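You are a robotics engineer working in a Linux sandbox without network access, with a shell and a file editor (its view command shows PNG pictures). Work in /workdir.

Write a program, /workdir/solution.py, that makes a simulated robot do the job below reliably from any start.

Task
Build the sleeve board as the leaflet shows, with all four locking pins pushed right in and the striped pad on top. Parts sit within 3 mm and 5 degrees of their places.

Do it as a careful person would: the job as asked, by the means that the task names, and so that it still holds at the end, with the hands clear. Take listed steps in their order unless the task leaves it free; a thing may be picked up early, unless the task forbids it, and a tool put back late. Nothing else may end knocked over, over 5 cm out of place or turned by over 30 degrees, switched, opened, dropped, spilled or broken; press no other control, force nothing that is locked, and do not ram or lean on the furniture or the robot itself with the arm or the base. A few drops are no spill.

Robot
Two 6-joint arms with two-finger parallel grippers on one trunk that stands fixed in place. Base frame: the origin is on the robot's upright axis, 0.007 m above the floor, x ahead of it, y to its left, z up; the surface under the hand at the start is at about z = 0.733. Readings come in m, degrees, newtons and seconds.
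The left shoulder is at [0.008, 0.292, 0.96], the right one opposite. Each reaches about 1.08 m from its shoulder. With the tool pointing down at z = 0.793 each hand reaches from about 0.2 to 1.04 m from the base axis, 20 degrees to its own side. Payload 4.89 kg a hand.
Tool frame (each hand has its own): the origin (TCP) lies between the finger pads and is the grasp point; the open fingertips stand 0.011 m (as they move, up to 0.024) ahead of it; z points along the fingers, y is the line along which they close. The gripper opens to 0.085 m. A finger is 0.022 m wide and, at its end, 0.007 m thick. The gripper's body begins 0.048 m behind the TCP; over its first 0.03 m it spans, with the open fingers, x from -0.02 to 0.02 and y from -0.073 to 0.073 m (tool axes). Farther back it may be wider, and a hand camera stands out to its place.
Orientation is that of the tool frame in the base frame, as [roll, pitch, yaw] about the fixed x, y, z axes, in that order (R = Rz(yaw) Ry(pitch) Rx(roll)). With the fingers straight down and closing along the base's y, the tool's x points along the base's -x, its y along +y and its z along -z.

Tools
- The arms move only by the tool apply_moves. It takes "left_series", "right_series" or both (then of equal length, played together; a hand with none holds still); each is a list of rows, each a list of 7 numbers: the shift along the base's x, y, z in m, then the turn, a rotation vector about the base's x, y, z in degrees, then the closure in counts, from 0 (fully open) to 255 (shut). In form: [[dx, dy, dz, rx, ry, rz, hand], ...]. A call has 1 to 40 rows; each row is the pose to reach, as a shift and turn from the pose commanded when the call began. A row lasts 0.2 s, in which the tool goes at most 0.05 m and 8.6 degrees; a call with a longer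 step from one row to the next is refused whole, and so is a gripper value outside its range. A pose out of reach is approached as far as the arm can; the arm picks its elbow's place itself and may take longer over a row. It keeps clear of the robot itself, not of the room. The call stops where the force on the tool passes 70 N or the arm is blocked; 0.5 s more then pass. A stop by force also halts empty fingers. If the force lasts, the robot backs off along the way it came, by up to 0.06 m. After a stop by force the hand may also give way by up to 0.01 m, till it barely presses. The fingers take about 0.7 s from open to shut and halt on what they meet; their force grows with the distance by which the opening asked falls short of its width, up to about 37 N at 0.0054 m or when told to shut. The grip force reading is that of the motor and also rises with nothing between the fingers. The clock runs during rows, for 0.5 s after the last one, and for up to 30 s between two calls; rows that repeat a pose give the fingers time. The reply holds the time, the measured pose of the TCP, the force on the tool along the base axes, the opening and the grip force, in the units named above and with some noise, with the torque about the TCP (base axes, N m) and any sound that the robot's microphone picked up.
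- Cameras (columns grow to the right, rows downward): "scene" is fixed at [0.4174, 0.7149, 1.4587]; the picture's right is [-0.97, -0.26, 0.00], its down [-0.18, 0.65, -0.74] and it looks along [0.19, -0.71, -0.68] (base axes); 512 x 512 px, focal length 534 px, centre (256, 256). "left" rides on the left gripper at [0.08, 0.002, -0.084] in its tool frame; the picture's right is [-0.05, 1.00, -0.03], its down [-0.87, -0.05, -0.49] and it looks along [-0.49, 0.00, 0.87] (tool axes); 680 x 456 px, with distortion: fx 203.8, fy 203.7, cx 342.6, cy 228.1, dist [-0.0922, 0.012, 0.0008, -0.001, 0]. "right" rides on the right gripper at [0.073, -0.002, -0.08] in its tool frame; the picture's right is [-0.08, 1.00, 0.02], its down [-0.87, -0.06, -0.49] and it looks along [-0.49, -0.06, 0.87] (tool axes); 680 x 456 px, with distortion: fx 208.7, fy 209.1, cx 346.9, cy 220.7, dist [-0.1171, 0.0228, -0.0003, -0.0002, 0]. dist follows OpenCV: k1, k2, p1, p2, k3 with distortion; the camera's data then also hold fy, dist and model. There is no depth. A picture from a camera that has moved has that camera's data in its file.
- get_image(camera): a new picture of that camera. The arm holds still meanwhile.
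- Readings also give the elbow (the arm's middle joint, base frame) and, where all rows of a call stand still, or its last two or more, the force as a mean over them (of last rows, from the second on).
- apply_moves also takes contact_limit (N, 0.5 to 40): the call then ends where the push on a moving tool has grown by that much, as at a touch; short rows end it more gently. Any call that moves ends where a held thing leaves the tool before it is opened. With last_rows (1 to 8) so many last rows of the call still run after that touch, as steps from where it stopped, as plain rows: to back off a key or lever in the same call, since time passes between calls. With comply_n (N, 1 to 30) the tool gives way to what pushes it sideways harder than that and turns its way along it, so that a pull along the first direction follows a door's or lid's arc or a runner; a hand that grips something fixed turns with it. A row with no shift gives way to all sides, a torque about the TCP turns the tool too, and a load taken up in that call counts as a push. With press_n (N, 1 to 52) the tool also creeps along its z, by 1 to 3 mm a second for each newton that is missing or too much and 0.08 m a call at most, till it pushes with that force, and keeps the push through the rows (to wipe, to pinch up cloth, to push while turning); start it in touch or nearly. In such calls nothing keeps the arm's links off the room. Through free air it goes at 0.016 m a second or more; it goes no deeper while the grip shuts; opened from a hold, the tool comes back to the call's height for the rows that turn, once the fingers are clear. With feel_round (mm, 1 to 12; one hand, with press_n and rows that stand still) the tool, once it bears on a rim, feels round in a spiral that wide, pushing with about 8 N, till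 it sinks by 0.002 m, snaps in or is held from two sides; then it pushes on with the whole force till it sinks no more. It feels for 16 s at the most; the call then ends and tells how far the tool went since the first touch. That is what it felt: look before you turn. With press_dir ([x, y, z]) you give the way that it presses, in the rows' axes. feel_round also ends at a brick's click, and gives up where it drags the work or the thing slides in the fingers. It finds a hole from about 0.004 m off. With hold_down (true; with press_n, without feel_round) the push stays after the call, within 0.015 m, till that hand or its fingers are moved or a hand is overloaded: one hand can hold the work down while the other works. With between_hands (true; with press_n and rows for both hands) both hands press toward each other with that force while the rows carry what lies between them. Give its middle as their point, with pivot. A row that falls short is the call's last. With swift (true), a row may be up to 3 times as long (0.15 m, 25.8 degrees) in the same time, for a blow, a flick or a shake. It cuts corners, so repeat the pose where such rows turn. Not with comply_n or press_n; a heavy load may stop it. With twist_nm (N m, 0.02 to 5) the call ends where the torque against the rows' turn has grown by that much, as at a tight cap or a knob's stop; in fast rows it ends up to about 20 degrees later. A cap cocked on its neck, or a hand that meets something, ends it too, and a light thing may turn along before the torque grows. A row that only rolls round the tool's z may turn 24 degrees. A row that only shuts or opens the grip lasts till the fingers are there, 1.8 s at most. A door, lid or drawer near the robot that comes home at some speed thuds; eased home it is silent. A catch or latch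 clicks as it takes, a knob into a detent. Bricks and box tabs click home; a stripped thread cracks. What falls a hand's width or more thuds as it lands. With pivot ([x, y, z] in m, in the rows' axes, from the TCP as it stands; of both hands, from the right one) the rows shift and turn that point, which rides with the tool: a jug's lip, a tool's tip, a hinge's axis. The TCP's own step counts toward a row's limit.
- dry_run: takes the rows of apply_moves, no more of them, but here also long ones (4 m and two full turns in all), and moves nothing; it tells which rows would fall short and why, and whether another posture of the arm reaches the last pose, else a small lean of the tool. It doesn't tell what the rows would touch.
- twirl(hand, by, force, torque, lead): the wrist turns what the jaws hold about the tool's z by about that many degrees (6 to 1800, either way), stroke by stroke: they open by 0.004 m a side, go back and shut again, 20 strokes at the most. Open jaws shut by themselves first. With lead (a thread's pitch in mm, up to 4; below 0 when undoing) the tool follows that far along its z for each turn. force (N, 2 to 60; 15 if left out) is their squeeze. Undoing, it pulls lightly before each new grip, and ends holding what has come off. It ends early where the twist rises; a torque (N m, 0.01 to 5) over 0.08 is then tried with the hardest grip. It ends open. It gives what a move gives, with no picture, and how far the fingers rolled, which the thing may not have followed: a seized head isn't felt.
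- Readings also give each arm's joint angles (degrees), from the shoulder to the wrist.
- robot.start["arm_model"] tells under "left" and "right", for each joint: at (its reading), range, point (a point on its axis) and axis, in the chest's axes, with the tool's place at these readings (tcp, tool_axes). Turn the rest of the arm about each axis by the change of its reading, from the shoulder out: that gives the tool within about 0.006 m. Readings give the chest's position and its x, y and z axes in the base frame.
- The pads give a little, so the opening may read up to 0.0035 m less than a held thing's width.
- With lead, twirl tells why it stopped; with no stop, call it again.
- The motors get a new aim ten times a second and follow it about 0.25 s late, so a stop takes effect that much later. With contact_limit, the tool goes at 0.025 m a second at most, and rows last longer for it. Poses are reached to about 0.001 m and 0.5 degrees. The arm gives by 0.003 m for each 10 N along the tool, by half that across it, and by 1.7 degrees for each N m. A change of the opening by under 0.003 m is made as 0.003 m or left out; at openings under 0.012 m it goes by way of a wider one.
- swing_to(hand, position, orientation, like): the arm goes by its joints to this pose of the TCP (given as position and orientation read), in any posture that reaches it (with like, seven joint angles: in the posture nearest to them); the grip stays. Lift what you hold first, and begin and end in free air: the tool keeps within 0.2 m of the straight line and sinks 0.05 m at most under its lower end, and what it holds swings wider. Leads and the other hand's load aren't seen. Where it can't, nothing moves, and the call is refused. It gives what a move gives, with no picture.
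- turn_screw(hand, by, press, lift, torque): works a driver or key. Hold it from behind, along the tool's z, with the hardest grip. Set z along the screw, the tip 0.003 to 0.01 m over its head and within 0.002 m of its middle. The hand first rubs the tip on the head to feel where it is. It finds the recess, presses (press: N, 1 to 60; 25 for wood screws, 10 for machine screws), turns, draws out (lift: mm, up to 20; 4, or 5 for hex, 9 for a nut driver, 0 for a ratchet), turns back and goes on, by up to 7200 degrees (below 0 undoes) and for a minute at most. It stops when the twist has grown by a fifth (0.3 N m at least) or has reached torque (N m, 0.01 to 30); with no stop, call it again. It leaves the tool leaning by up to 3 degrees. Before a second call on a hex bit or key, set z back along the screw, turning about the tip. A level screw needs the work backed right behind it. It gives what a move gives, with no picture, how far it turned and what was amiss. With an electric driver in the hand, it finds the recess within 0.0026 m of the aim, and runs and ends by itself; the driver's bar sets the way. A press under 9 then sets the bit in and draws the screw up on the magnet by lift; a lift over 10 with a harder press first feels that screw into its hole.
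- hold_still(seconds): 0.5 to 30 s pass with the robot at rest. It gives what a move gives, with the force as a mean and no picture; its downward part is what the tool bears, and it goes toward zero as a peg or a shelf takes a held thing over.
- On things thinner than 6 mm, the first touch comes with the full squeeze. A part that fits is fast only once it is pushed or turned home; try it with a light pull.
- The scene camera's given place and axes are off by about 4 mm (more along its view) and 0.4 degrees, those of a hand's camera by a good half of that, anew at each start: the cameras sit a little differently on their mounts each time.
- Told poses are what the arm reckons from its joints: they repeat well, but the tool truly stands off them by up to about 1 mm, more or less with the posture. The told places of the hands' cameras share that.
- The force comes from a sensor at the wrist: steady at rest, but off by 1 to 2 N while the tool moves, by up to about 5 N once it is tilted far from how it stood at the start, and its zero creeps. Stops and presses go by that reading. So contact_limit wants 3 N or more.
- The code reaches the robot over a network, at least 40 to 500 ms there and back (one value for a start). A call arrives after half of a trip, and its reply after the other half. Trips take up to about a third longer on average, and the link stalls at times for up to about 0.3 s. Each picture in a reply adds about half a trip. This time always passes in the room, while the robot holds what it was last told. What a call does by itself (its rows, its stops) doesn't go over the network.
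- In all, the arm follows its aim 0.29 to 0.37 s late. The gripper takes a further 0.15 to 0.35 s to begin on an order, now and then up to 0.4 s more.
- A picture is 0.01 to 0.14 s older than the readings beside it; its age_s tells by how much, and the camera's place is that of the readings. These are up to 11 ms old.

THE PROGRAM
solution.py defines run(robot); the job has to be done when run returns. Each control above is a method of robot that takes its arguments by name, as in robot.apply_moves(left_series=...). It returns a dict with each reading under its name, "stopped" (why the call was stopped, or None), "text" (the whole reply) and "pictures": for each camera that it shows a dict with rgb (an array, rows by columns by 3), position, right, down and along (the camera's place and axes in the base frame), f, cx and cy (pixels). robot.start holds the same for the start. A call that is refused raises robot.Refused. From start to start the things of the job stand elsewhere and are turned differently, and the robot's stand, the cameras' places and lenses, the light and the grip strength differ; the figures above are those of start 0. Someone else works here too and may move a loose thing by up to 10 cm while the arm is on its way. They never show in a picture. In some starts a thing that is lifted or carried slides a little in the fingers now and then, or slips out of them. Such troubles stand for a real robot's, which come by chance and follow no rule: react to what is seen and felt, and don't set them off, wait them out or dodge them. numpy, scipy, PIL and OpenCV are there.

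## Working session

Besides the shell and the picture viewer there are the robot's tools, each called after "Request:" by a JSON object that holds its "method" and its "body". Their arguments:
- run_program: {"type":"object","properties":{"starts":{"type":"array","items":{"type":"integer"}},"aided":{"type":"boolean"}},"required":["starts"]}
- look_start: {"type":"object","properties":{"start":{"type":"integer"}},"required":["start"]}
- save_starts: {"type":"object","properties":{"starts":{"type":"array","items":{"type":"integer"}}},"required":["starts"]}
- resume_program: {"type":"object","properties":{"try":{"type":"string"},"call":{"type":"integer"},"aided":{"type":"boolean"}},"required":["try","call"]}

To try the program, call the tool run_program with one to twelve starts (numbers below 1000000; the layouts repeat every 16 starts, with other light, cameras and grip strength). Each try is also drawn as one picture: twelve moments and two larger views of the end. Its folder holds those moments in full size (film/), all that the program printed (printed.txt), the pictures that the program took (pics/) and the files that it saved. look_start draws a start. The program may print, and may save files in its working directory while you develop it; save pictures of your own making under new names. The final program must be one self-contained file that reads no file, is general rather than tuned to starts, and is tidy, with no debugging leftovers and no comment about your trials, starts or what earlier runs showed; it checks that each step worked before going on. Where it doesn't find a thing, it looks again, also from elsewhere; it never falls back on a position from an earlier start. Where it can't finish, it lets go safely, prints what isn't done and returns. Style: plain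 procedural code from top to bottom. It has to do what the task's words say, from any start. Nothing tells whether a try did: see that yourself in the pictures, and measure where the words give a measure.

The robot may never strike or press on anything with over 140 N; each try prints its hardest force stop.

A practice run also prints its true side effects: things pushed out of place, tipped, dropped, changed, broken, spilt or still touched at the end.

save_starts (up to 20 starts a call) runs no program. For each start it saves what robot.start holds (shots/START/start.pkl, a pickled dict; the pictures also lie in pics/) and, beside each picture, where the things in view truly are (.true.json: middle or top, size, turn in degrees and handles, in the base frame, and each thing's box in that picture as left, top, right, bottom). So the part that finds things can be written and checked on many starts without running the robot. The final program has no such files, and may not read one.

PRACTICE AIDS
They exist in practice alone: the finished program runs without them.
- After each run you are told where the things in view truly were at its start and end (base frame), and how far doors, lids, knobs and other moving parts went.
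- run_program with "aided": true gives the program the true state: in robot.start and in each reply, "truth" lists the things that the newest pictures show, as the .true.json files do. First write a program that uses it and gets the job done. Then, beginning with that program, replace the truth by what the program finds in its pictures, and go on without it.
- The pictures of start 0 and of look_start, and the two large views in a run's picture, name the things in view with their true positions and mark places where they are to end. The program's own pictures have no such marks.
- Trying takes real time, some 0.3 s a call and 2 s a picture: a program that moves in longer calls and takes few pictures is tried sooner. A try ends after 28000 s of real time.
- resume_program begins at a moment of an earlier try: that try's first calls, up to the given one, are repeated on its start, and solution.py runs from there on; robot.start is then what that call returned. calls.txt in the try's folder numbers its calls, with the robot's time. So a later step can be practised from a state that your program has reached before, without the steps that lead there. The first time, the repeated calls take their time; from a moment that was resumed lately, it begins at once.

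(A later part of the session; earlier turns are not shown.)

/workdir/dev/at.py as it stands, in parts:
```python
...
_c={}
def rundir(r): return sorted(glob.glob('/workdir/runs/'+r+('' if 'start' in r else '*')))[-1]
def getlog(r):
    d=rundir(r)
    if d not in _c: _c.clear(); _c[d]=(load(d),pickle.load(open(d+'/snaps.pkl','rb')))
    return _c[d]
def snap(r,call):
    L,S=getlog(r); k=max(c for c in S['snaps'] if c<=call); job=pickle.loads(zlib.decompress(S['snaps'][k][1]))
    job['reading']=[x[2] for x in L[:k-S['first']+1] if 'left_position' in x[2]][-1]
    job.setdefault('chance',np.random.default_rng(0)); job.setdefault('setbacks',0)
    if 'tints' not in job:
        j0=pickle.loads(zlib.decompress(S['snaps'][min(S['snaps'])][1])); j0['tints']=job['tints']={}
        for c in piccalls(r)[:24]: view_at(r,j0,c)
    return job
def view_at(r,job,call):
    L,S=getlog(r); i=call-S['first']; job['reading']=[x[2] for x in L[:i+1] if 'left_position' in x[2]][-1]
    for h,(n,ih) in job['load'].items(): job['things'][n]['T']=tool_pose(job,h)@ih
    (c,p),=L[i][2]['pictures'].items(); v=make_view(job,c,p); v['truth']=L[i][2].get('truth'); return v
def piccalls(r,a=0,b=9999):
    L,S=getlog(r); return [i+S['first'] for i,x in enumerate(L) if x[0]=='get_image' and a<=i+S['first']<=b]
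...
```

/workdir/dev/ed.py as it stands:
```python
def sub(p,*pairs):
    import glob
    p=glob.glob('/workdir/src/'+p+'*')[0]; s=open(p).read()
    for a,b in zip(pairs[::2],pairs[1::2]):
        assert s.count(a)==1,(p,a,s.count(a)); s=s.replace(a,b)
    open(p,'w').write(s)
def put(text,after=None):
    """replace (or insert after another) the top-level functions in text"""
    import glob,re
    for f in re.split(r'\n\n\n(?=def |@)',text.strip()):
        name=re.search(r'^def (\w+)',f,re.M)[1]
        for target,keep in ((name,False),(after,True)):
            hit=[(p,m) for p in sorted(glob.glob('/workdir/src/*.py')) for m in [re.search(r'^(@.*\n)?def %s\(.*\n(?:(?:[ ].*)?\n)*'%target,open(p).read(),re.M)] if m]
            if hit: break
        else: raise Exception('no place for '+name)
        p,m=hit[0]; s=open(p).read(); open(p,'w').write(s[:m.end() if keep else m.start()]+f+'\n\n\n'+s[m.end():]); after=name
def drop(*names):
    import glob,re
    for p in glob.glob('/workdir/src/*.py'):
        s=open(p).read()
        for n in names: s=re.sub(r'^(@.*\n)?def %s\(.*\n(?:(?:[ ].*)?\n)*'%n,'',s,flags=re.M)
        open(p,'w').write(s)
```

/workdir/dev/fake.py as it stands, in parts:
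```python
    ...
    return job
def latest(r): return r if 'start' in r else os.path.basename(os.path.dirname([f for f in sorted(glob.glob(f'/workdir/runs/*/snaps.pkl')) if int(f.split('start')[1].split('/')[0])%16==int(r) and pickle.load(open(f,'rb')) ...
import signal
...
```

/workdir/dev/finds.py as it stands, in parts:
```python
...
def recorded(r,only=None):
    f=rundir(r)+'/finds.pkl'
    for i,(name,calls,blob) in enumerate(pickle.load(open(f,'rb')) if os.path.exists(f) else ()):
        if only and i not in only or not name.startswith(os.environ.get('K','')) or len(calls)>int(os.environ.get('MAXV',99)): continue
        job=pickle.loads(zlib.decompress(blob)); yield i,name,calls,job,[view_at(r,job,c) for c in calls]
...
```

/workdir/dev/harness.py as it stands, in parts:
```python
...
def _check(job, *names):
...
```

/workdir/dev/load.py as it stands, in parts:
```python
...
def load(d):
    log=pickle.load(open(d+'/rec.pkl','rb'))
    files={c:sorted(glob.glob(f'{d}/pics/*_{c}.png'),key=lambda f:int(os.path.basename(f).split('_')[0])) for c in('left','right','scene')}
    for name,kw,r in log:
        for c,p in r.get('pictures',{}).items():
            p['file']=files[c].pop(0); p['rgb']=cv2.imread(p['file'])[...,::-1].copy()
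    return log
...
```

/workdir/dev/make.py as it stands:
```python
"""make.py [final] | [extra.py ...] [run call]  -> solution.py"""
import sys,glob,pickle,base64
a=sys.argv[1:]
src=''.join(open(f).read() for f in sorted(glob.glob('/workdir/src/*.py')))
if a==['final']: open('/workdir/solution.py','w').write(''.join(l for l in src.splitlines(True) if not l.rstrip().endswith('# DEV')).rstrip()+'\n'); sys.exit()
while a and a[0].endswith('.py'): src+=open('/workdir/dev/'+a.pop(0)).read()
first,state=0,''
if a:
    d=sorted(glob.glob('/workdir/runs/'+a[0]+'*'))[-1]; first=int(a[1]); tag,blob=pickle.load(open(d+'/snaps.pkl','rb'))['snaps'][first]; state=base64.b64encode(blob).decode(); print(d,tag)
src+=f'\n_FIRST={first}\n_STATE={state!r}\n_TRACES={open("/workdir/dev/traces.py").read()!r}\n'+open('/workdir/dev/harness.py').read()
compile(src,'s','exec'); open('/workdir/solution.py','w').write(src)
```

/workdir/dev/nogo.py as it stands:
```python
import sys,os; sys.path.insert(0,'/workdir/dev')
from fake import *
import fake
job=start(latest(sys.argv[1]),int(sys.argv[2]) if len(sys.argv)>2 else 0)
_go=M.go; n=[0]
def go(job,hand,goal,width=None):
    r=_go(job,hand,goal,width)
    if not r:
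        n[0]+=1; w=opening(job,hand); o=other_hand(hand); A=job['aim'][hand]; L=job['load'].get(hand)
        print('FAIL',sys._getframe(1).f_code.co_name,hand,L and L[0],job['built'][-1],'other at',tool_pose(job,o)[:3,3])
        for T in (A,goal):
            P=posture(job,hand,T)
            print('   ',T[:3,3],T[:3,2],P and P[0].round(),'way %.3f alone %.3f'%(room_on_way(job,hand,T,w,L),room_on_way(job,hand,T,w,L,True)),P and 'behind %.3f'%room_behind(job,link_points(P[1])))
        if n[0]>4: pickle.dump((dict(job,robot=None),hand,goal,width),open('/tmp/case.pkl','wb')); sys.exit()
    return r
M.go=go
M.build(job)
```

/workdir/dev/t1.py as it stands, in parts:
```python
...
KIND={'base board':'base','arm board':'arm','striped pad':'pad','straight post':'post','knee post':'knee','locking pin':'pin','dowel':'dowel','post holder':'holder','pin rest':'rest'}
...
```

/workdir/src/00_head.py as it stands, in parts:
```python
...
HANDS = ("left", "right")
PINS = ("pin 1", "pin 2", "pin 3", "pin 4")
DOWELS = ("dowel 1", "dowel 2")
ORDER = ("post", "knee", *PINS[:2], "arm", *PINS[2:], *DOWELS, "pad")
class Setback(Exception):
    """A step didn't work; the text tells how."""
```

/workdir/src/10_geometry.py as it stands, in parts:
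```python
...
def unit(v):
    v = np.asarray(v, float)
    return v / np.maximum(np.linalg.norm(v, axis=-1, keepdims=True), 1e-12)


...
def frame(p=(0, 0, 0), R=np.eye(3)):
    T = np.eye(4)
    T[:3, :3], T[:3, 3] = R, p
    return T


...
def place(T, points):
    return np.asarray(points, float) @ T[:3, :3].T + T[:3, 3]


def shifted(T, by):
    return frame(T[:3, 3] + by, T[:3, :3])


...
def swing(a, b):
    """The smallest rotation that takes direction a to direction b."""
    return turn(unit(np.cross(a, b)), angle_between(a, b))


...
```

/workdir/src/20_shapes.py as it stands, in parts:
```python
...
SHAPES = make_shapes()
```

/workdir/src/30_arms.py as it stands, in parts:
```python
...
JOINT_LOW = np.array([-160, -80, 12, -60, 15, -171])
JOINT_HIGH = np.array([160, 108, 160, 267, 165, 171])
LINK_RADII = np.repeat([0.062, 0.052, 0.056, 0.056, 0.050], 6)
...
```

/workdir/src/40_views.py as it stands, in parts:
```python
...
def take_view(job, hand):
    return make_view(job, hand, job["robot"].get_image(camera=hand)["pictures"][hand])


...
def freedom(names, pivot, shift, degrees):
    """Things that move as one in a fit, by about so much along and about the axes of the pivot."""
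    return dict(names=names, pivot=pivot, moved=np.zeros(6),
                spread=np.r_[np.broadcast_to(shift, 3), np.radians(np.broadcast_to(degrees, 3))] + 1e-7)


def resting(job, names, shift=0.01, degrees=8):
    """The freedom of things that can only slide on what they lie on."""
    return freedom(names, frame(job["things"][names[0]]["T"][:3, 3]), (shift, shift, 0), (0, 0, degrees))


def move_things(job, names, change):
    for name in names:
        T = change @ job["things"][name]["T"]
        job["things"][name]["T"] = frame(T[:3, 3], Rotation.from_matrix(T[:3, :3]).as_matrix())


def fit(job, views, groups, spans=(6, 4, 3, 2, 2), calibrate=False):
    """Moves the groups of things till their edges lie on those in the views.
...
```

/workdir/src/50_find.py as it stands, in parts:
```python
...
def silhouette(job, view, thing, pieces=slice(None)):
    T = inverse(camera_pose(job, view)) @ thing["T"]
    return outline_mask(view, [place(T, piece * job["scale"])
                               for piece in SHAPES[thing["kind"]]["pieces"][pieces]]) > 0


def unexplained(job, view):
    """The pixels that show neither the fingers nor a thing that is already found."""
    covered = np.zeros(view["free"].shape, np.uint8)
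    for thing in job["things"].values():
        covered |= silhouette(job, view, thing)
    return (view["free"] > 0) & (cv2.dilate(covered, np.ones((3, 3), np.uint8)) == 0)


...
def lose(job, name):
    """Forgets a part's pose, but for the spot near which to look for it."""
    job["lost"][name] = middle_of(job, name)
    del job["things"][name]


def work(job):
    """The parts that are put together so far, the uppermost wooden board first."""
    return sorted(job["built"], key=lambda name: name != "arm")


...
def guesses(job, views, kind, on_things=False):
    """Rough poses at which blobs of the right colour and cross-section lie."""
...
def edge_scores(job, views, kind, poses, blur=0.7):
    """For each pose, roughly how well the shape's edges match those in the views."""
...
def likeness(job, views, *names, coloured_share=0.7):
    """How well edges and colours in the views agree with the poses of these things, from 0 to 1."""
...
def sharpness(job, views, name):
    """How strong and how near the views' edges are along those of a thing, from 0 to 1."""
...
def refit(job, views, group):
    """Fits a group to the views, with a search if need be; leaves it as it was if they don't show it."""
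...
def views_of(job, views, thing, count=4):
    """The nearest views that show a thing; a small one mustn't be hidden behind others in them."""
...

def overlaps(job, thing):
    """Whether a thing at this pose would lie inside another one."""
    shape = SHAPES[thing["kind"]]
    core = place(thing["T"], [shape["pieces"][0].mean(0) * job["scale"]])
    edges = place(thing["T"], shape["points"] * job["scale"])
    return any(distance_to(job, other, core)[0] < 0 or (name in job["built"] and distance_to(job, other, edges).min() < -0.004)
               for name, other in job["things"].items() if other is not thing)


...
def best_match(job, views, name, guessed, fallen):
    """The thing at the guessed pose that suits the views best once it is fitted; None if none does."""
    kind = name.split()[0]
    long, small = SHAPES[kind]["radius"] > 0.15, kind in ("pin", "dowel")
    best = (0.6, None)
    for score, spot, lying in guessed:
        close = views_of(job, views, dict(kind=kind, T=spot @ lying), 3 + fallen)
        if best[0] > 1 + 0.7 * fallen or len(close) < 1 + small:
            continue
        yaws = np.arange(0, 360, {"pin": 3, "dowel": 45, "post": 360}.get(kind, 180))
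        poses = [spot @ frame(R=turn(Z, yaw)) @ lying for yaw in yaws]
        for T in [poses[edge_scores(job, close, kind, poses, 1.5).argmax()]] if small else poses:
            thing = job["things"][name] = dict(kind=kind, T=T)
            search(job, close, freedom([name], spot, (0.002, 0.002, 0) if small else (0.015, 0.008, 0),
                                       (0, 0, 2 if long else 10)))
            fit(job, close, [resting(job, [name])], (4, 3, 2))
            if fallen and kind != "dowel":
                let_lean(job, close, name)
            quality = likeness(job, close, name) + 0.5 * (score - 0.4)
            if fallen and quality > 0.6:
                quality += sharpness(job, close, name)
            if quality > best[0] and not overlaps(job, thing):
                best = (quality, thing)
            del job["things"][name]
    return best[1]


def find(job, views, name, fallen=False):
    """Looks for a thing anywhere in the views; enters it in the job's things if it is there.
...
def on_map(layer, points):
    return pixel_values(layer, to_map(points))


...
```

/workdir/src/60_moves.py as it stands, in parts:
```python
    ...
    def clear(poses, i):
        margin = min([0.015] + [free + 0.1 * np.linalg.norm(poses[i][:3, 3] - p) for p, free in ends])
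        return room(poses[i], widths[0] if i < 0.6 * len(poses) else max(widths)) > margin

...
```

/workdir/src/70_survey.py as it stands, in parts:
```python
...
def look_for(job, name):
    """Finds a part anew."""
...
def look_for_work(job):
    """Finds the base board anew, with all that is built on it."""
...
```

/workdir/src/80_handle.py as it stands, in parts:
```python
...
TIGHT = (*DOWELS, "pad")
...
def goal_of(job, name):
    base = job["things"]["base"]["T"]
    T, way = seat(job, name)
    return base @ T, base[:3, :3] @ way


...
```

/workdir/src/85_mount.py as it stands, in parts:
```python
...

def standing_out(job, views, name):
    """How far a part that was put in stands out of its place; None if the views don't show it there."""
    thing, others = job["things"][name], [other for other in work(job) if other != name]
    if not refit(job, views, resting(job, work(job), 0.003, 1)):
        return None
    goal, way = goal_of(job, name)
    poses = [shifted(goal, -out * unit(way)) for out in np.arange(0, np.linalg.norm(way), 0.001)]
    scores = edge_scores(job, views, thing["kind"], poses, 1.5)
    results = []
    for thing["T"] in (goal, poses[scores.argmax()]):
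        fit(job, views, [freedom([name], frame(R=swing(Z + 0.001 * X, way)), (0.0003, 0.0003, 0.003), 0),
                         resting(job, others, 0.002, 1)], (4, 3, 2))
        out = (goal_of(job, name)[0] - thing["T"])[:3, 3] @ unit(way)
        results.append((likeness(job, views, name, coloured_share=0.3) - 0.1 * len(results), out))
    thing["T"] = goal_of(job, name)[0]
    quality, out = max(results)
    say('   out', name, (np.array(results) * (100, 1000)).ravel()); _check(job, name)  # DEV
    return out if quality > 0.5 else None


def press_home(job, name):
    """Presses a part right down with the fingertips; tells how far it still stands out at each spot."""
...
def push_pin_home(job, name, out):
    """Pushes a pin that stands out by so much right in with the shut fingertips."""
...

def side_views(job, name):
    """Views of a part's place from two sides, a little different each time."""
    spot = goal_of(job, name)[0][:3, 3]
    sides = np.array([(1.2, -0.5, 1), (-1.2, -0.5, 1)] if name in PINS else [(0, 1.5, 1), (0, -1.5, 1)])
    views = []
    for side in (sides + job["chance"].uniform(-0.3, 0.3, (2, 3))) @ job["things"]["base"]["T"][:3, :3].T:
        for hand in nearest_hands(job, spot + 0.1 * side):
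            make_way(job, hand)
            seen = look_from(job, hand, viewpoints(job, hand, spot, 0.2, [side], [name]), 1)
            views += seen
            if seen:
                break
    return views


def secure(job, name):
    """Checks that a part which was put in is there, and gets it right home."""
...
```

```bash
cd /workdir/dev && export OPENBLAS_NUM_THREADS=1 && python3 - <<'E'
from ed import *
sub('30','JOINT_HIGH = np.array([160, 108, 160,','JOINT_HIGH = np.array([160, 108, 158,')
put('''def standing_out(job, views, name):
    """How far a part that was put in stands out of its place; None if the views don't show it there."""
    thing, others = job["things"][name], [other for other in work(job) if other != name]
    if not refit(job, views, resting(job, work(job), 0.003, 1)):
        return None
    goal, way = goal_of(job, name)
    poses = [shifted(goal, -out * unit(way)) for out in np.arange(0, np.linalg.norm(way), 0.001)]
    rough, fine = edge_scores(job, views, thing["kind"], poses, 1.5), []
    for thing["T"] in poses:
        fine.append(sharpness(job, views, name))
    results = []
    for doubt, thing["T"] in ((0, goal), (0.1, poses[rough.argmax()]), (0.1, poses[np.argmax(fine)])):
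        fit(job, views, [freedom([name], frame(R=swing(Z + 0.001 * X, way)), (0.0003, 0.0003, 0.003), 0),
                         resting(job, others, 0.002, 1)], (4, 3, 2) if len(results) < 2 else (2, 2))
        out = (goal_of(job, name)[0] - thing["T"])[:3, 3] @ unit(way)
        results.append((likeness(job, views, name, coloured_share=0.3) - doubt, out))
    thing["T"] = goal_of(job, name)[0]
    quality, out = max(results)
    say('   out', name, (np.array(results) * (100, 1000)).ravel()); _check(job, name)  # DEV
    return out if quality > 0.5 else None
''')
E
cat > outs.py <<'E'
"""outs.py GLOB: replays standing_out for all secure() calls; also for the next, still absent part"""
from at import *
t1._check=lambda *a:None; last={}
def say(*a):
    if a[0]=='   out': last['r']=a[2].reshape(-1,2)
t1.say=say; R=[]
for d in sorted(glob.glob('/workdir/runs/'+sys.argv[1]+'*/snaps.pkl')):
    r=d.split('/')[-2]; L,S=getlog(r)
    if S['first']: continue
    ks=sorted(S['snaps'])
    for k,nx in zip(ks,ks[1:]+[9999]):
        tag=S['snaps'][k][0]
        if tag[0]!='secure': continue
        n=tag[1]; cs=piccalls(r,k+1,nx)[:4]
        for j,pair in enumerate((cs[:2],cs[2:])):
            if len(pair)<2: continue
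            job=snap(r,k); vs=[view_at(r,job,c) for c in pair]; last.clear(); standing_out(job,vs,n)
            g,w=goal_of(job,n); c=SHAPES[n.split()[0]]['corners']; m=place(g,(c.min(0)+c.max(0))/2*job['scale'])
            ts=[t for v in vs for t in v['truth'] or () if KIND.get(t['name'])==n.split()[0] and np.linalg.norm(m-t['centre'])<.035]
            R.append((r,pair[-1],n,j,True,last.get('r'),(m-ts[0]['centre'])@unit(w)*1000 if ts else np.nan))
            if n!='pad':
                a=ORDER[ORDER.index(n)+1]; job['things'][a]=dict(kind=a.split()[0],T=goal_of(job,a)[0]); job['built'].append(a); last.clear(); standing_out(job,vs,a); R.append((r,pair[-1],a,j,False,last.get('r'),np.nan))
pickle.dump(R,open('/tmp/outs%s.pkl'%sys.argv[2],'wb'))
E
(timeout 560 python3 outs.py '02[79]' a &) ; timeout 560 python3 outs.py '03[27]' b; sleep 10; cat > /tmp/os.py <<'E'
import pickle,numpy as np,glob
np.set_printoptions(precision=1,suppress=True,linewidth=200)
R=sum((pickle.load(open(f,'rb')) for f in glob.glob('/tmp/outs?.pkl')),[])
for k in ('post','knee','pin','arm','dowel','pad'):
  for j in (0,1):
    for present in (True,False):
        X=[r for r in R if r[2].startswith(k) and r[3]==j and r[4]==present]
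        q=np.sort([r[5][:,0].max() if r[5] is not None else 0 for r in X])
        if len(q): print(k,j,present,len(q),q[:6] if present else q[-6:], np.sort([e for r in X if r[5] is not None and r[5][:,0].max()>50 for e in [r[5][r[5][:,0].argmax(),1]-r[6]] if e==e]+[0,0])[[0,1,-2,-1]] if present else '')
E
python3 /tmp/os.py
```

```text
post 0 True 16 [77.4 77.5 78.3 79.4 79.7 80.6] [-0.9 -0.7  0.2  0.4]
knee 0 True 16 [79.6 79.6 81.7 82.7 83.2 84.6] [-1.2 -0.8  0.2  0.4]
knee 0 False 16 [30.2 30.3 31.2 32.8 34.8 36.6] 
pin 0 True 64 [76.3 78.  80.  81.4 81.7 84.2] [-1.9 -1.8  1.2  1.3]
pin 0 False 64 [ 2.   2.4  7.2  9.2 10.  40. ] 
arm 0 True 16 [91.9 94.4 94.5 95.1 95.1 95.3] [-0.6 -0.5  0.5  0.6]
arm 0 False 16 [21.8 22.  24.3 25.2 38.7 47.1] 
dowel 0 True 33 [63.7 64.3 64.9 66.9 68.4 68.5] [-3.3 -2.6  0.   0. ]
dowel 0 False 32 [50.  50.  55.4 56.2 64.4 65. ] 
dowel 1 True 27 [58.9 72.7 72.9 76.3 77.7 78.2] [-2.1 -1.4  0.   0. ]
dowel 1 False 14 [32.8 32.8 35.9 36.4 39.7 43.8] 
pad 0 True 15 [69.4 71.2 71.5 74.  75.2 76. ] [-1.3 -1.1  0.   0.1]
pad 0 False 17 [ 4.3  5.2 12.7 14.8 16.6 17.7] 
pad 1 False 13 [26.6 26.7 33.9 36.6 45.2 45.9] 
```

```bash
cd /workdir/dev && export OPENBLAS_NUM_THREADS=1 && python3 - <<'E'
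from ed import *
put('''def inspect(job, name):
    """Like standing_out, but looks from the sides, and twice if need be."""
    for _ in range(2):
        views = side_views(job, name)
        if not refit(job, views, resting(job, [other for other in work(job) if other != name])):
            look_for_work(job)
        out = standing_out(job, views, name)
        if out is not None:
            break
    return out


def secure(job, name):
    """Checks by sight and touch that a part which was put in is there, and gets it right home."""
    for tries in range(4):
        out = None if tries else standing_out(job, [take_view(job, hand) for hand in HANDS], name)
        if out is None or (out > 0.002 and name not in TIGHT):
            out = inspect(job, name)
        to_press = out is not None and (name in TIGHT or (out > 0.002 and name not in PINS))
        gaps = press_home(job, name) if to_press else [out]
        if out is None or min(gaps) < -0.005:
            job["built"].remove(name)
            lose(job, name)
            look_for(job, name)
            raise Setback(f"{name} isn't in its place")
        if max(gaps) < 0.002:
            job["secured"].append(name)
            return
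        if name in PINS:
            push_pin_home(job, name, out)
        elif min(gaps) > (0.009 if name in TIGHT else 0.004):
            job["built"].remove(name)
            move_things(job, [name], frame(np.mean(gaps) * Z))
            raise Setback(f"{name} sits on the rim of its place")
''',after='side_views')
E
K=dowel python3 finds.py 037_start165:0,2,4,9 037_start164 031_start55 031_start57 031_start60 031_start131 028_start48 2>&1 | cut -c1-150
```

```text
165 0 dowel 2 252 3 1s 0.66 0.71 err [ 317.  -58. -123.] tilt 1 90
165 2 dowel 2 282 13 34s NOT FOUND ([0.405, -0.036, 0.867], 1)
165 4 dowel 2 326 13 3s 0.63 0.70 err [ 299.  353. -123.] tilt 1 90
165 9 dowel 2 408 13 31s NOT FOUND ([0.405, -0.036, 0.867], 1)
164 1 dowel 1 198 3 1s 0.68 0.72 err [-1.  0. -0.] tilt 90 90
55 2 dowel 1 227 3 1s 0.69 0.80 err [ 0. -0. -0.] tilt 90 90
55 3 dowel 2 287 3 0s 0.69 0.80 err [ 0.  0. -0.] tilt 90 90
55 4 dowel 2 300 3 1s 0.71 0.83 err [ 0.  0. -0.] tilt 90 90
57 4 dowel 1 248 3 0s 0.80 0.80 err [-1. -1. -1.] tilt 90 90
57 5 dowel 2 302 3 0s 0.82 0.86 err [-1. -1. -1.] tilt 90 90
57 6 dowel 2 314 3 0s 0.78 0.85 err [-1. -1. -1.] tilt 90 90
57 7 dowel 2 326 3 0s 0.70 0.76 err [-1.  0. -1.] tilt 90 90
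57 8 dowel 2 338 3 0s 0.80 0.85 err [-1. -0. -0.] tilt 90 90
60 0 dowel 1 197 3 0s 0.80 0.83 err [-0.  1.  1.] tilt 90 90
131 2 dowel 1 197 3 0s 0.71 0.80 err [-0.  0. -1.] tilt 90 90
131 6 dowel 2 321 3 0s 0.72 0.77 err [-1.  0. -0.] tilt 0 0
48 1 dowel 1 221 3 0s 0.71 0.75 err [-0.  1.  0.] tilt 90 90
48 2 dowel 1 230 3 0s NOT FOUND ([0.518, -0.106, 0.739], 90)
48 3 dowel 1 239 3 0s 0.75 0.86 err [0. 0. 0.] tilt 90 90
48 4 dowel 1 245 3 0s NOT FOUND ([0.518, -0.106, 0.739], 90)
48 5 dowel 1 260 3 0s 0.64 0.77 err [-1.  0.  0.] tilt 90 90
48 6 dowel 1 268 3 0s 0.82 0.83 err [-0. -0.  0.] tilt 90 90
```

View /workdir/v/a.png

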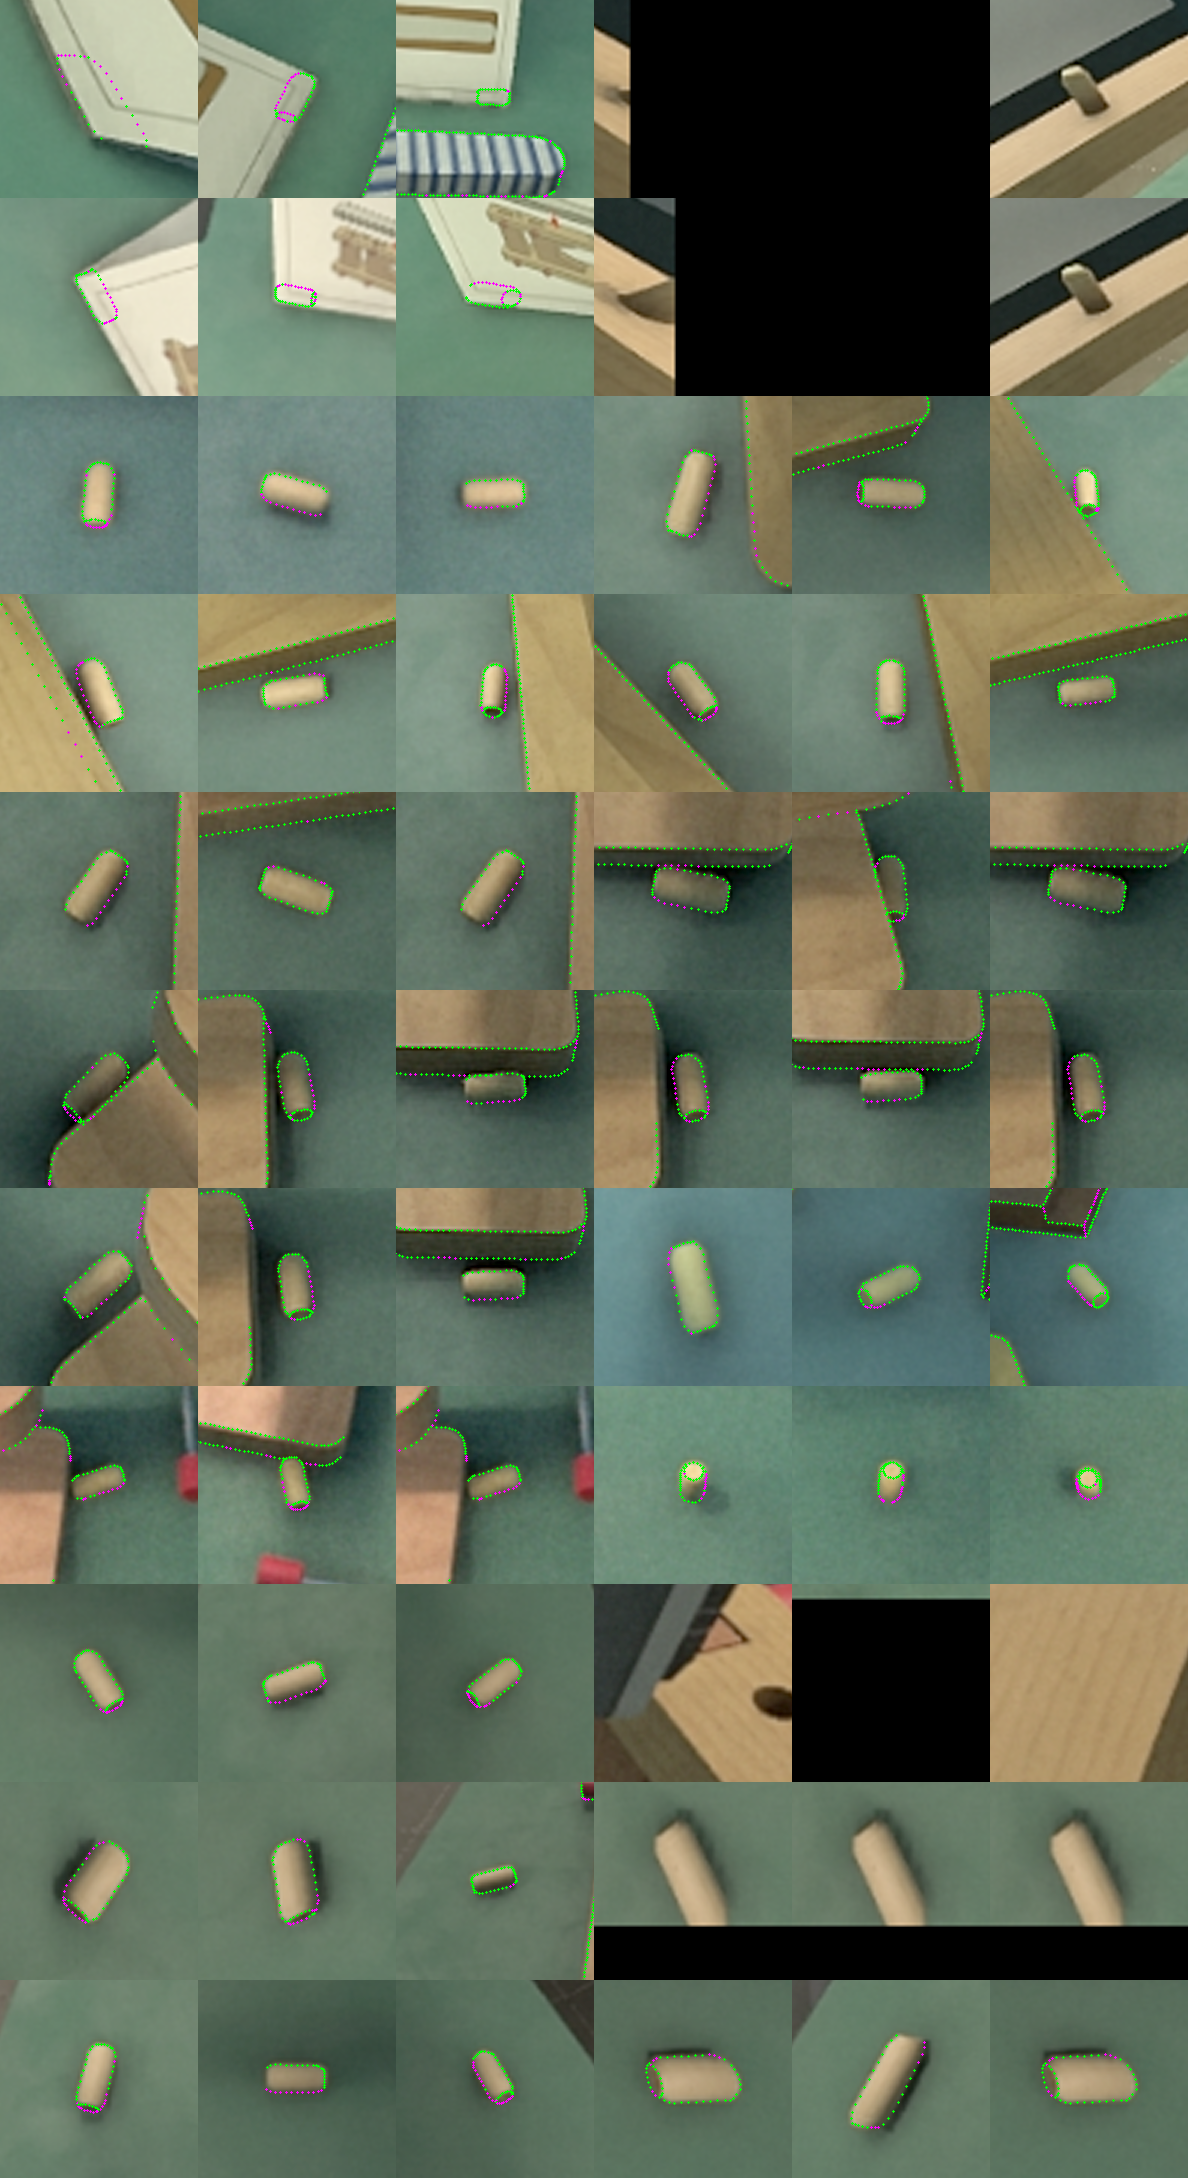

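```bash
cd /workdir/dev && export OPENBLAS_NUM_THREADS=1 && cat > /tmp/d3.py <<'E'
import sys; sys.path.insert(0,'/workdir/dev')
from finds import *
os.environ['K']='dowel'
def ring(job,vs,name):
    th=job['things'][name]; o=[]
    for v in vs:
        s=silhouette(job,v,th).astype(np.uint8); r=(cv2.dilate(s,np.ones((13,13),np.uint8))>cv2.dilate(s,np.ones((7,7),np.uint8)))&unexplained(job,v)
        o.append(v['colours']['wood'][r].sum()/max(r.sum(),1))
    return np.array(o)
t1.guesses_on_top=lambda *a:[]
for a in sys.argv[1:]:
    r,_,only=a.partition(':')
    for i,name,calls,job,vs in recorded(r,only and eval(only+',')):
        job['things'].pop(name,None); G=guesses(job,vs,'dowel')
        if find(job,vs,name,True):
            th=job['things'][name]; cl=views_of(job,vs,th,4); m=th['T'][:3,3]
            print(r[9:],i,(m*1000).round(),'score %.2f'%max(g[0] for g in G if np.linalg.norm(g[1][:2,3]-m[:2])<.01),'ring',ring(job,cl,name),'workplace',on_map(job['workplace'],m))
E
python3 /tmp/d3.py 037_start165 037_start164 031_start55 031_start57 031_start60 031_start131 028_start48 2>&1 | cut -c1-150
```

```text
165 0 [722. -94. 744.] score 0.41 ring [0.48 0.44 0.37] workplace False
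165 4 [704. 317. 744.] score 0.38 ring [0.43 0.4  0.46 0.53] workplace False
165 6 [720. -88. 744.] score 0.42 ring [0.38 0.31 0.43 0.47] workplace False
165 10 [705. 320. 744.] score 0.41 ring [0.43 0.4  0.47 0.4 ] workplace False
165 19 [703. 300. 744.] score 0.41 ring [0.42 0.45 0.47 0.41] workplace False
165 20 [645. 732. 744.] score 0.43 ring [0.14] workplace False
164 1 [ 852. -304.  743.] score 0.70 ring [0. 0. 0.] workplace True
55 2 [ 577. -140.  754.] score 0.66 ring [0. 0. 0.] workplace True
55 3 [576. -74. 754.] score 0.69 ring [0.   0.   0.02] workplace True
55 4 [569. -70. 754.] score 0.67 ring [0. 0. 0.] workplace True
57 4 [557. -81. 737.] score 0.67 ring [0. 0.] workplace True
57 5 [ 677. -271.  737.] score 0.58 ring [0.   0.01] workplace True
57 6 [ 679. -269.  737.] score 0.70 ring [0.02 0.   0.  ] workplace True
57 7 [ 675. -271.  737.] score 0.66 ring [0. 0.] workplace True
57 8 [ 675. -276.  737.] score 0.66 ring [0.03 0.   0.  ] workplace True
60 0 [ 529. -332.  752.] score 0.66 ring [0. 0. 0.] workplace True
131 2 [ 691. -212.  746.] score 0.70 ring [0. 0.] workplace True
131 6 [ 952. -197.  753.] score 0.92 ring [0. 0. 0.] workplace True
48 1 [ 518. -105.  739.] score 0.67 ring [0. 0. 0.] workplace True
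48 3 [ 518. -106.  739.] score 0.66 ring [0. 0. 0.] workplace True
48 5 [ 497. -167.  739.] score 0.66 ring [0. 0. 0.] workplace True
48 6 [ 498. -167.  739.] score 0.63 ring [0. 0.] workplace True
```

```bash
cd /workdir/dev && export OPENBLAS_NUM_THREADS=1 && python3 - <<'E'
from ed import *
put('''def merges(job, views, thing):
    """Whether the wood's colour goes on past a thing's outline, so that it is but the corner of something else."""
    beyond = []
    for view in views:
        inner, outer = (ndimage.maximum_filter(silhouette(job, view, thing), size) for size in (7, 13))
        beyond += list(view["colours"]["wood"][outer & ~inner & unexplained(job, view)])
    return sum(beyond) > 0.2 * len(beyond)
''',after='overlaps')
sub('50','''            if quality > best[0] and not overlaps(job, thing):
''','''            if quality > best[0] and not overlaps(job, thing) and not (kind == "dowel" and merges(job, close, thing)):
''')
E
python3 /tmp/d3.py 037_start165 037_start164 031_start55 2>&1 | cut -c1-150; ls; sed -n 1,30p surv*.py 2>/dev/null | head -40
```

```text
165 20 [645. 732. 744.] score 0.43 ring [0.14] workplace False
164 1 [ 852. -304.  743.] score 0.70 ring [0. 0. 0.] workplace True
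55 2 [ 577. -140.  754.] score 0.66 ring [0. 0. 0.] workplace True
55 3 [576. -74. 754.] score 0.69 ring [0.   0.   0.02] workplace True
55 4 [569. -70. 754.] score 0.67 ring [0. 0. 0.] workplace True
at.py
base0.py
bench.py
bench10.py
bench2.py
bench3.py
bench4.py
bench5.py
bench6.py
bench7.py
bench8.py
bench9.py
benchpad.py
blocked.py
brace.py
brace2.py
calls.py
cam.py
cases.py
drops.py
ed.py
exp1.py
exp2.py
exp3.py
exp4.py
exp5.py
exp6.py
exp7.py
fake.py
fake2.py
fake3.py
finds.py
geofit.py
harness.py
held.py
jumps.py
lineup.py
load.py
make.py
mont.py
nogo.py
outs.py
pins.py
replay.py
rules.py
shelf.py
short.py
show.py
t1.py
t2.py
t3.py
t4.py
t5.py
t6.py
t7.py
tints.py
tints2.py
top.py
tr
traces.py
truth.py
```

```bash
cd /workdir/dev && export OPENBLAS_NUM_THREADS=1; cat > /tmp/d4.py <<'E'
import sys; sys.path.insert(0,'/workdir/dev')
from at import *
def latest(r): return os.path.basename(os.path.dirname([f for f in sorted(glob.glob(f'/workdir/runs/*/snaps.pkl')) if int(f.split('start')[1].split('/')[0])%16==int(r) and pickle.load(open(f,'rb'))['first']==0 and pickle.load(open(f,'rb'))['snaps']][-1]))
for l in range(16):
    r=latest(l); L,S=getlog(r); k=min(S['snaps']); job=snap(r,k); vs=[view_at(r,job,c) for c in piccalls(r,0,k)]; o=[]
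    D={n:job['things'].pop(n) for n in DOWELS}
    for n,th in D.items():
        job['things'][n]=th; b=[]
        for v in views_of(job,vs,th,3):
            i,u=(ndimage.maximum_filter(silhouette(job,v,th),s) for s in (7,13)); b+=list(v['colours']['wood'][u&~i&unexplained(job,v)])
        o.append(round(float(np.mean(b)),2)); del job['things'][n]
    print(l,o,end='; ')
E
python3 /tmp/d4.py; python3 fake.py 10 1 5; python3 make.py
```

```text
0 [0.0, 0.0]; 1 [0.0, 0.0]; 2 [0.0, 0.0]; 3 [0.0, 0.0]; 4 [0.0, 0.0]; 5 [0.0, 0.0]; 6 [0.0, 0.0]; 7 [0.0, 0.0]; 8 [0.0, 0.0]; 9 [0.0, 0.0]; 10 [0.0, 0.0]; 11 [0.0, 0.0]; 12 [0.0, 0.0]; 13 [0.0, 0.0]; 14 [0.0, 0.0]; 15 [0.0, 0.0]; 170 0 OK 45s y-0.59 b0.015 
161 0 OK 40s y-0.58 b0.017 MOVE ke:l45
165 0 OK 26s y-0.58 b0.018 MOVE ke:l30
```

Request:
{"method": "run_program", "body": {"starts": [165,186,162,163,166], "aided": true}}

```text
start 165: the program ran to its end; ended at 798 s after 279 calls; force stops 0; side effects: none; picture: runs/038_start165/film.png
truly, at the start (base frame, m): base board middle [0.407, 0.06, 0.749], turned -92.0 degrees; straight post middle [0.335, 0.337, 0.797], turned 104.0 degrees; knee post middle [0.584, 0.325, 0.753], turned 58.0 degrees; arm board middle [0.528, 0.075, 0.748], turned -89.0 degrees; locking pin middle [0.49, -0.24, 0.754], turned -43.0 degrees; locking pin middle [0.525, -0.272, 0.754], turned -43.0 degrees; locking pin middle [0.56, -0.304, 0.754], turned -43.0 degrees; locking pin middle [0.595, -0.337, 0.754], turned -43.0 degrees; dowel middle [0.326, -0.224, 0.75], turned -9.0 degrees; dowel middle [0.297, 0.027, 0.75], turned 27.0 degrees; striped pad middle [0.616, 0.045, 0.748], turned -84.0 degrees; pin rest middle [0.543, -0.288, 0.748], turned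 -43.0 degrees; sleeve board leaflet middle [0.805, 0.114, 0.874], turned -88.0 degrees; post holder middle [0.481, 0.444, 0.75], turned -106.0 degrees
truly, at the end (base frame, m): base board middle [0.409, 0.062, 0.749], turned -93.0 degrees; straight post middle [0.417, 0.2, 0.801], turned 87.0 degrees; knee post middle [0.41, 0.085, 0.801], turned -94.0 degrees; arm board middle [0.409, 0.062, 0.851], turned -93.0 degrees; locking pin middle [0.392, 0.201, 0.751], turned -93.0 degrees; locking pin middle [0.388, 0.12, 0.75], turned -93.0 degrees; locking pin middle [0.408, 0.201, 0.85], turned -93.0 degrees; locking pin middle [0.405, 0.12, 0.85], turned -92.0 degrees; striped pad middle [0.408, 0.062, 0.87], turned -93.0 degrees; post holder middle [0.481, 0.444, 0.75], turned -106.0 degrees; pin rest middle [0.544, -0.288, 0.748], turned -44.0 degrees
the sleeve board is built
real 861 s, cpu 146 s

start 186: the program ran to its end; ended at 820 s after 309 calls; force stops 0; side effects: none; picture: runs/038_start186/film.png
truly, at the start (base frame, m): base board middle [0.397, 0.045, 0.761], turned -87.0 degrees; straight post middle [0.329, 0.41, 0.812], turned 118.0 degrees; knee post middle [0.619, 0.3, 0.807], turned -123.0 degrees; arm board middle [0.526, 0.045, 0.759], turned -90.0 degrees; locking pin middle [0.354, -0.209, 0.766], turned -84.0 degrees; locking pin middle [0.359, -0.26, 0.766], turned -84.0 degrees; locking pin middle [0.364, -0.311, 0.766], turned -84.0 degrees; locking pin middle [0.369, -0.362, 0.766], turned -84.0 degrees; dowel middle [0.461, -0.216, 0.762], turned 171.0 degrees; dowel middle [0.501, -0.262, 0.762], turned -70.0 degrees; striped pad middle [0.634, 0.018, 0.759], turned -96.0 degrees; post holder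 middle [0.516, 0.419, 0.762], turned -104.0 degrees; sleeve board leaflet middle [0.784, -0.093, 0.875], turned -92.0 degrees; pin rest middle [0.363, -0.285, 0.759], turned -84.0 degrees; masking tape middle [0.896, 0.515, 0.762], turned -94.0 degrees; tape measure middle [0.838, -0.487, 0.781], turned -56.0 degrees
truly, at the end (base frame, m): base board middle [0.403, 0.045, 0.761], turned -89.0 degrees; knee post middle [0.402, 0.07, 0.816], turned -90.0 degrees; arm board middle [0.402, 0.045, 0.87], turned -90.0 degrees; locking pin middle [0.372, 0.193, 0.763], turned -89.0 degrees; locking pin middle [0.376, 0.106, 0.762], turned -89.0 degrees; locking pin middle [0.392, 0.194, 0.869], turned -89.0 degrees; locking pin middle [0.394, 0.107, 0.869], turned -90.0 degrees; striped pad middle [0.402, 0.045, 0.89], turned -90.0 degrees; post holder middle [0.516, 0.419, 0.762], turned -104.0 degrees; pin rest middle [0.364, -0.287, 0.759], turned -84.0 degrees
the sleeve board is built
real 987 s, cpu 168 s

start 162: the program ran to its end; ended at 1239 s after 439 calls; force stops 0; side effects: none; picture: runs/038_start162/film.png
truly, at the start (base frame, m): base board middle [0.74, -0.002, 0.753], turned -80.0 degrees; straight post middle [0.652, 0.239, 0.805], turned 179.0 degrees; knee post middle [0.74, 0.569, 0.758], turned -112.0 degrees; arm board middle [0.872, -0.018, 0.752], turned -88.0 degrees; locking pin middle [0.709, -0.278, 0.759], turned -87.0 degrees; locking pin middle [0.713, -0.329, 0.759], turned -87.0 degrees; locking pin middle [0.716, -0.38, 0.759], turned -87.0 degrees; locking pin middle [0.719, -0.432, 0.759], turned -87.0 degrees; dowel middle [0.856, -0.398, 0.755], turned -102.0 degrees; dowel middle [0.83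, -0.362, 0.755], turned 48.0 degrees; striped pad middle [0.952, 0.041, 0.752], turned -90.0 degrees; pin rest middle [0.715, -0.355, 0.752], turned -87.0 degrees; post holder middle [0.746, 0.374, 0.754], turned -93.0 degrees
truly, at the end (base frame, m): base board middle [0.742, -0.001, 0.753], turned -80.0 degrees; straight post middle [0.717, 0.147, 0.809], turned -81.0 degrees; knee post middle [0.737, 0.024, 0.809], turned -81.0 degrees; arm board middle [0.741, 0.0, 0.863], turned -81.0 degrees; locking pin middle [0.724, 0.059, 0.863], turned -81.0 degrees; locking pin middle [0.706, 0.056, 0.755], turned -80.0 degrees; locking pin middle [0.708, 0.146, 0.862], turned -81.0 degrees; locking pin middle [0.692, 0.142, 0.756], turned -80.0 degrees; striped pad middle [0.741, 0.0, 0.883], turned -81.0 degrees
post isn't where it was
post slipped out of the fingers
post isn't where it was
knee isn't where it was
the left hand found no way
the left hand found no way
no hand can take knee
the sleeve board is built
real 1472 s, cpu 464 s

start 163: the program ran to its end; ended at 847 s after 295 calls; force stops 0; side effects: none; picture: runs/038_start163/film.png
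truly, at the start (base frame, m): base board middle [0.687, -0.016, 0.752], turned -96.0 degrees; straight post middle [0.884, 0.296, 0.8], turned -71.0 degrees; knee post middle [0.565, 0.287, 0.756], turned 69.0 degrees; arm board middle [0.942, 0.052, 0.75], turned 91.0 degrees; locking pin middle [0.703, -0.318, 0.757], turned -77.0 degrees; locking pin middle [0.713, -0.364, 0.757], turned -77.0 degrees; locking pin middle [0.724, -0.41, 0.757], turned -77.0 degrees; locking pin middle [0.734, -0.457, 0.757], turned -77.0 degrees; dowel middle [1.008, -0.163, 0.753], turned 117.0 degrees; dowel middle [0.687, -0.233, 0.753], turned 150.0 degrees; striped pad middle [0.833, 0.017, 0.75], turned -88.0 degrees; pin rest middle [0.719, -0.387, 0.75], turned -77.0 degrees; post holder middle [0.715, 0.387, 0.753], turned -127.0 degrees
truly, at the end (base frame, m): base board middle [0.69, -0.017, 0.752], turned -95.0 degrees; straight post middle [0.703, 0.12, 0.803], turned -96.0 degrees; knee post middle [0.692, 0.006, 0.803], turned -96.0 degrees; arm board middle [0.689, -0.016, 0.853], turned -96.0 degrees; locking pin middle [0.679, 0.122, 0.754], turned -95.0 degrees; locking pin middle [0.672, 0.042, 0.753], turned -95.0 degrees; locking pin middle [0.688, 0.041, 0.852], turned -95.0 degrees; locking pin middle [0.694, 0.121, 0.852], turned -96.0 degrees; striped pad middle [0.689, -0.017, 0.871], turned -96.0 degrees
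the sleeve board is built
real 926 s, cpu 160 s

start 166: the program ran to its end; ended at 902 s after 348 calls; force stops 0; side effects: none; picture: runs/038_start166/film.png
truly, at the start (base frame, m): base board middle [0.644, -0.037, 0.744], turned -96.0 degrees; straight post middle [0.892, 0.222, 0.791], turned 55.0 degrees; knee post middle [0.926, 0.373, 0.748], turned 109.0 degrees; arm board middle [0.8, 0.036, 0.742], turned -87.0 degrees; locking pin middle [0.726, -0.29, 0.749], turned -74.0 degrees; locking pin middle [0.738, -0.334, 0.749], turned -74.0 degrees; locking pin middle [0.751, -0.379, 0.749], turned -74.0 degrees; locking pin middle [0.764, -0.424, 0.749], turned -74.0 degrees; dowel middle [0.931, -0.314, 0.745], turned -55.0 degrees; dowel middle [0.597, -0.28, 0.745], turned 96.0 degrees; striped pad middle [0.903, -0.018, 0.742], turned -86.0 degrees; post holder middle [0.729, 0.354, 0.745], turned -39.0 degrees; pin rest middle [0.746, -0.357, 0.742], turned -74.0 degrees
truly, at the end (base frame, m): base board middle [0.647, -0.038, 0.744], turned -95.0 degrees; straight post middle [0.658, 0.097, 0.794], turned -95.0 degrees; knee post middle [0.649, -0.016, 0.794], turned -95.0 degrees; arm board middle [0.647, -0.038, 0.843], turned -95.0 degrees; locking pin middle [0.628, 0.019, 0.745], turned -95.0 degrees; locking pin middle [0.645, 0.018, 0.843], turned -94.0 degrees; locking pin middle [0.634, 0.098, 0.746], turned -95.0 degrees; locking pin middle [0.65, 0.098, 0.842], turned -95.0 degrees; striped pad middle [0.646, -0.038, 0.862], turned -95.0 degrees
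arm slipped out of the fingers
dowel 2 slipped out of the fingers
dowel 2 slipped out of the fingers
the sleeve board is built
real 1034 s, cpu 200 s
```

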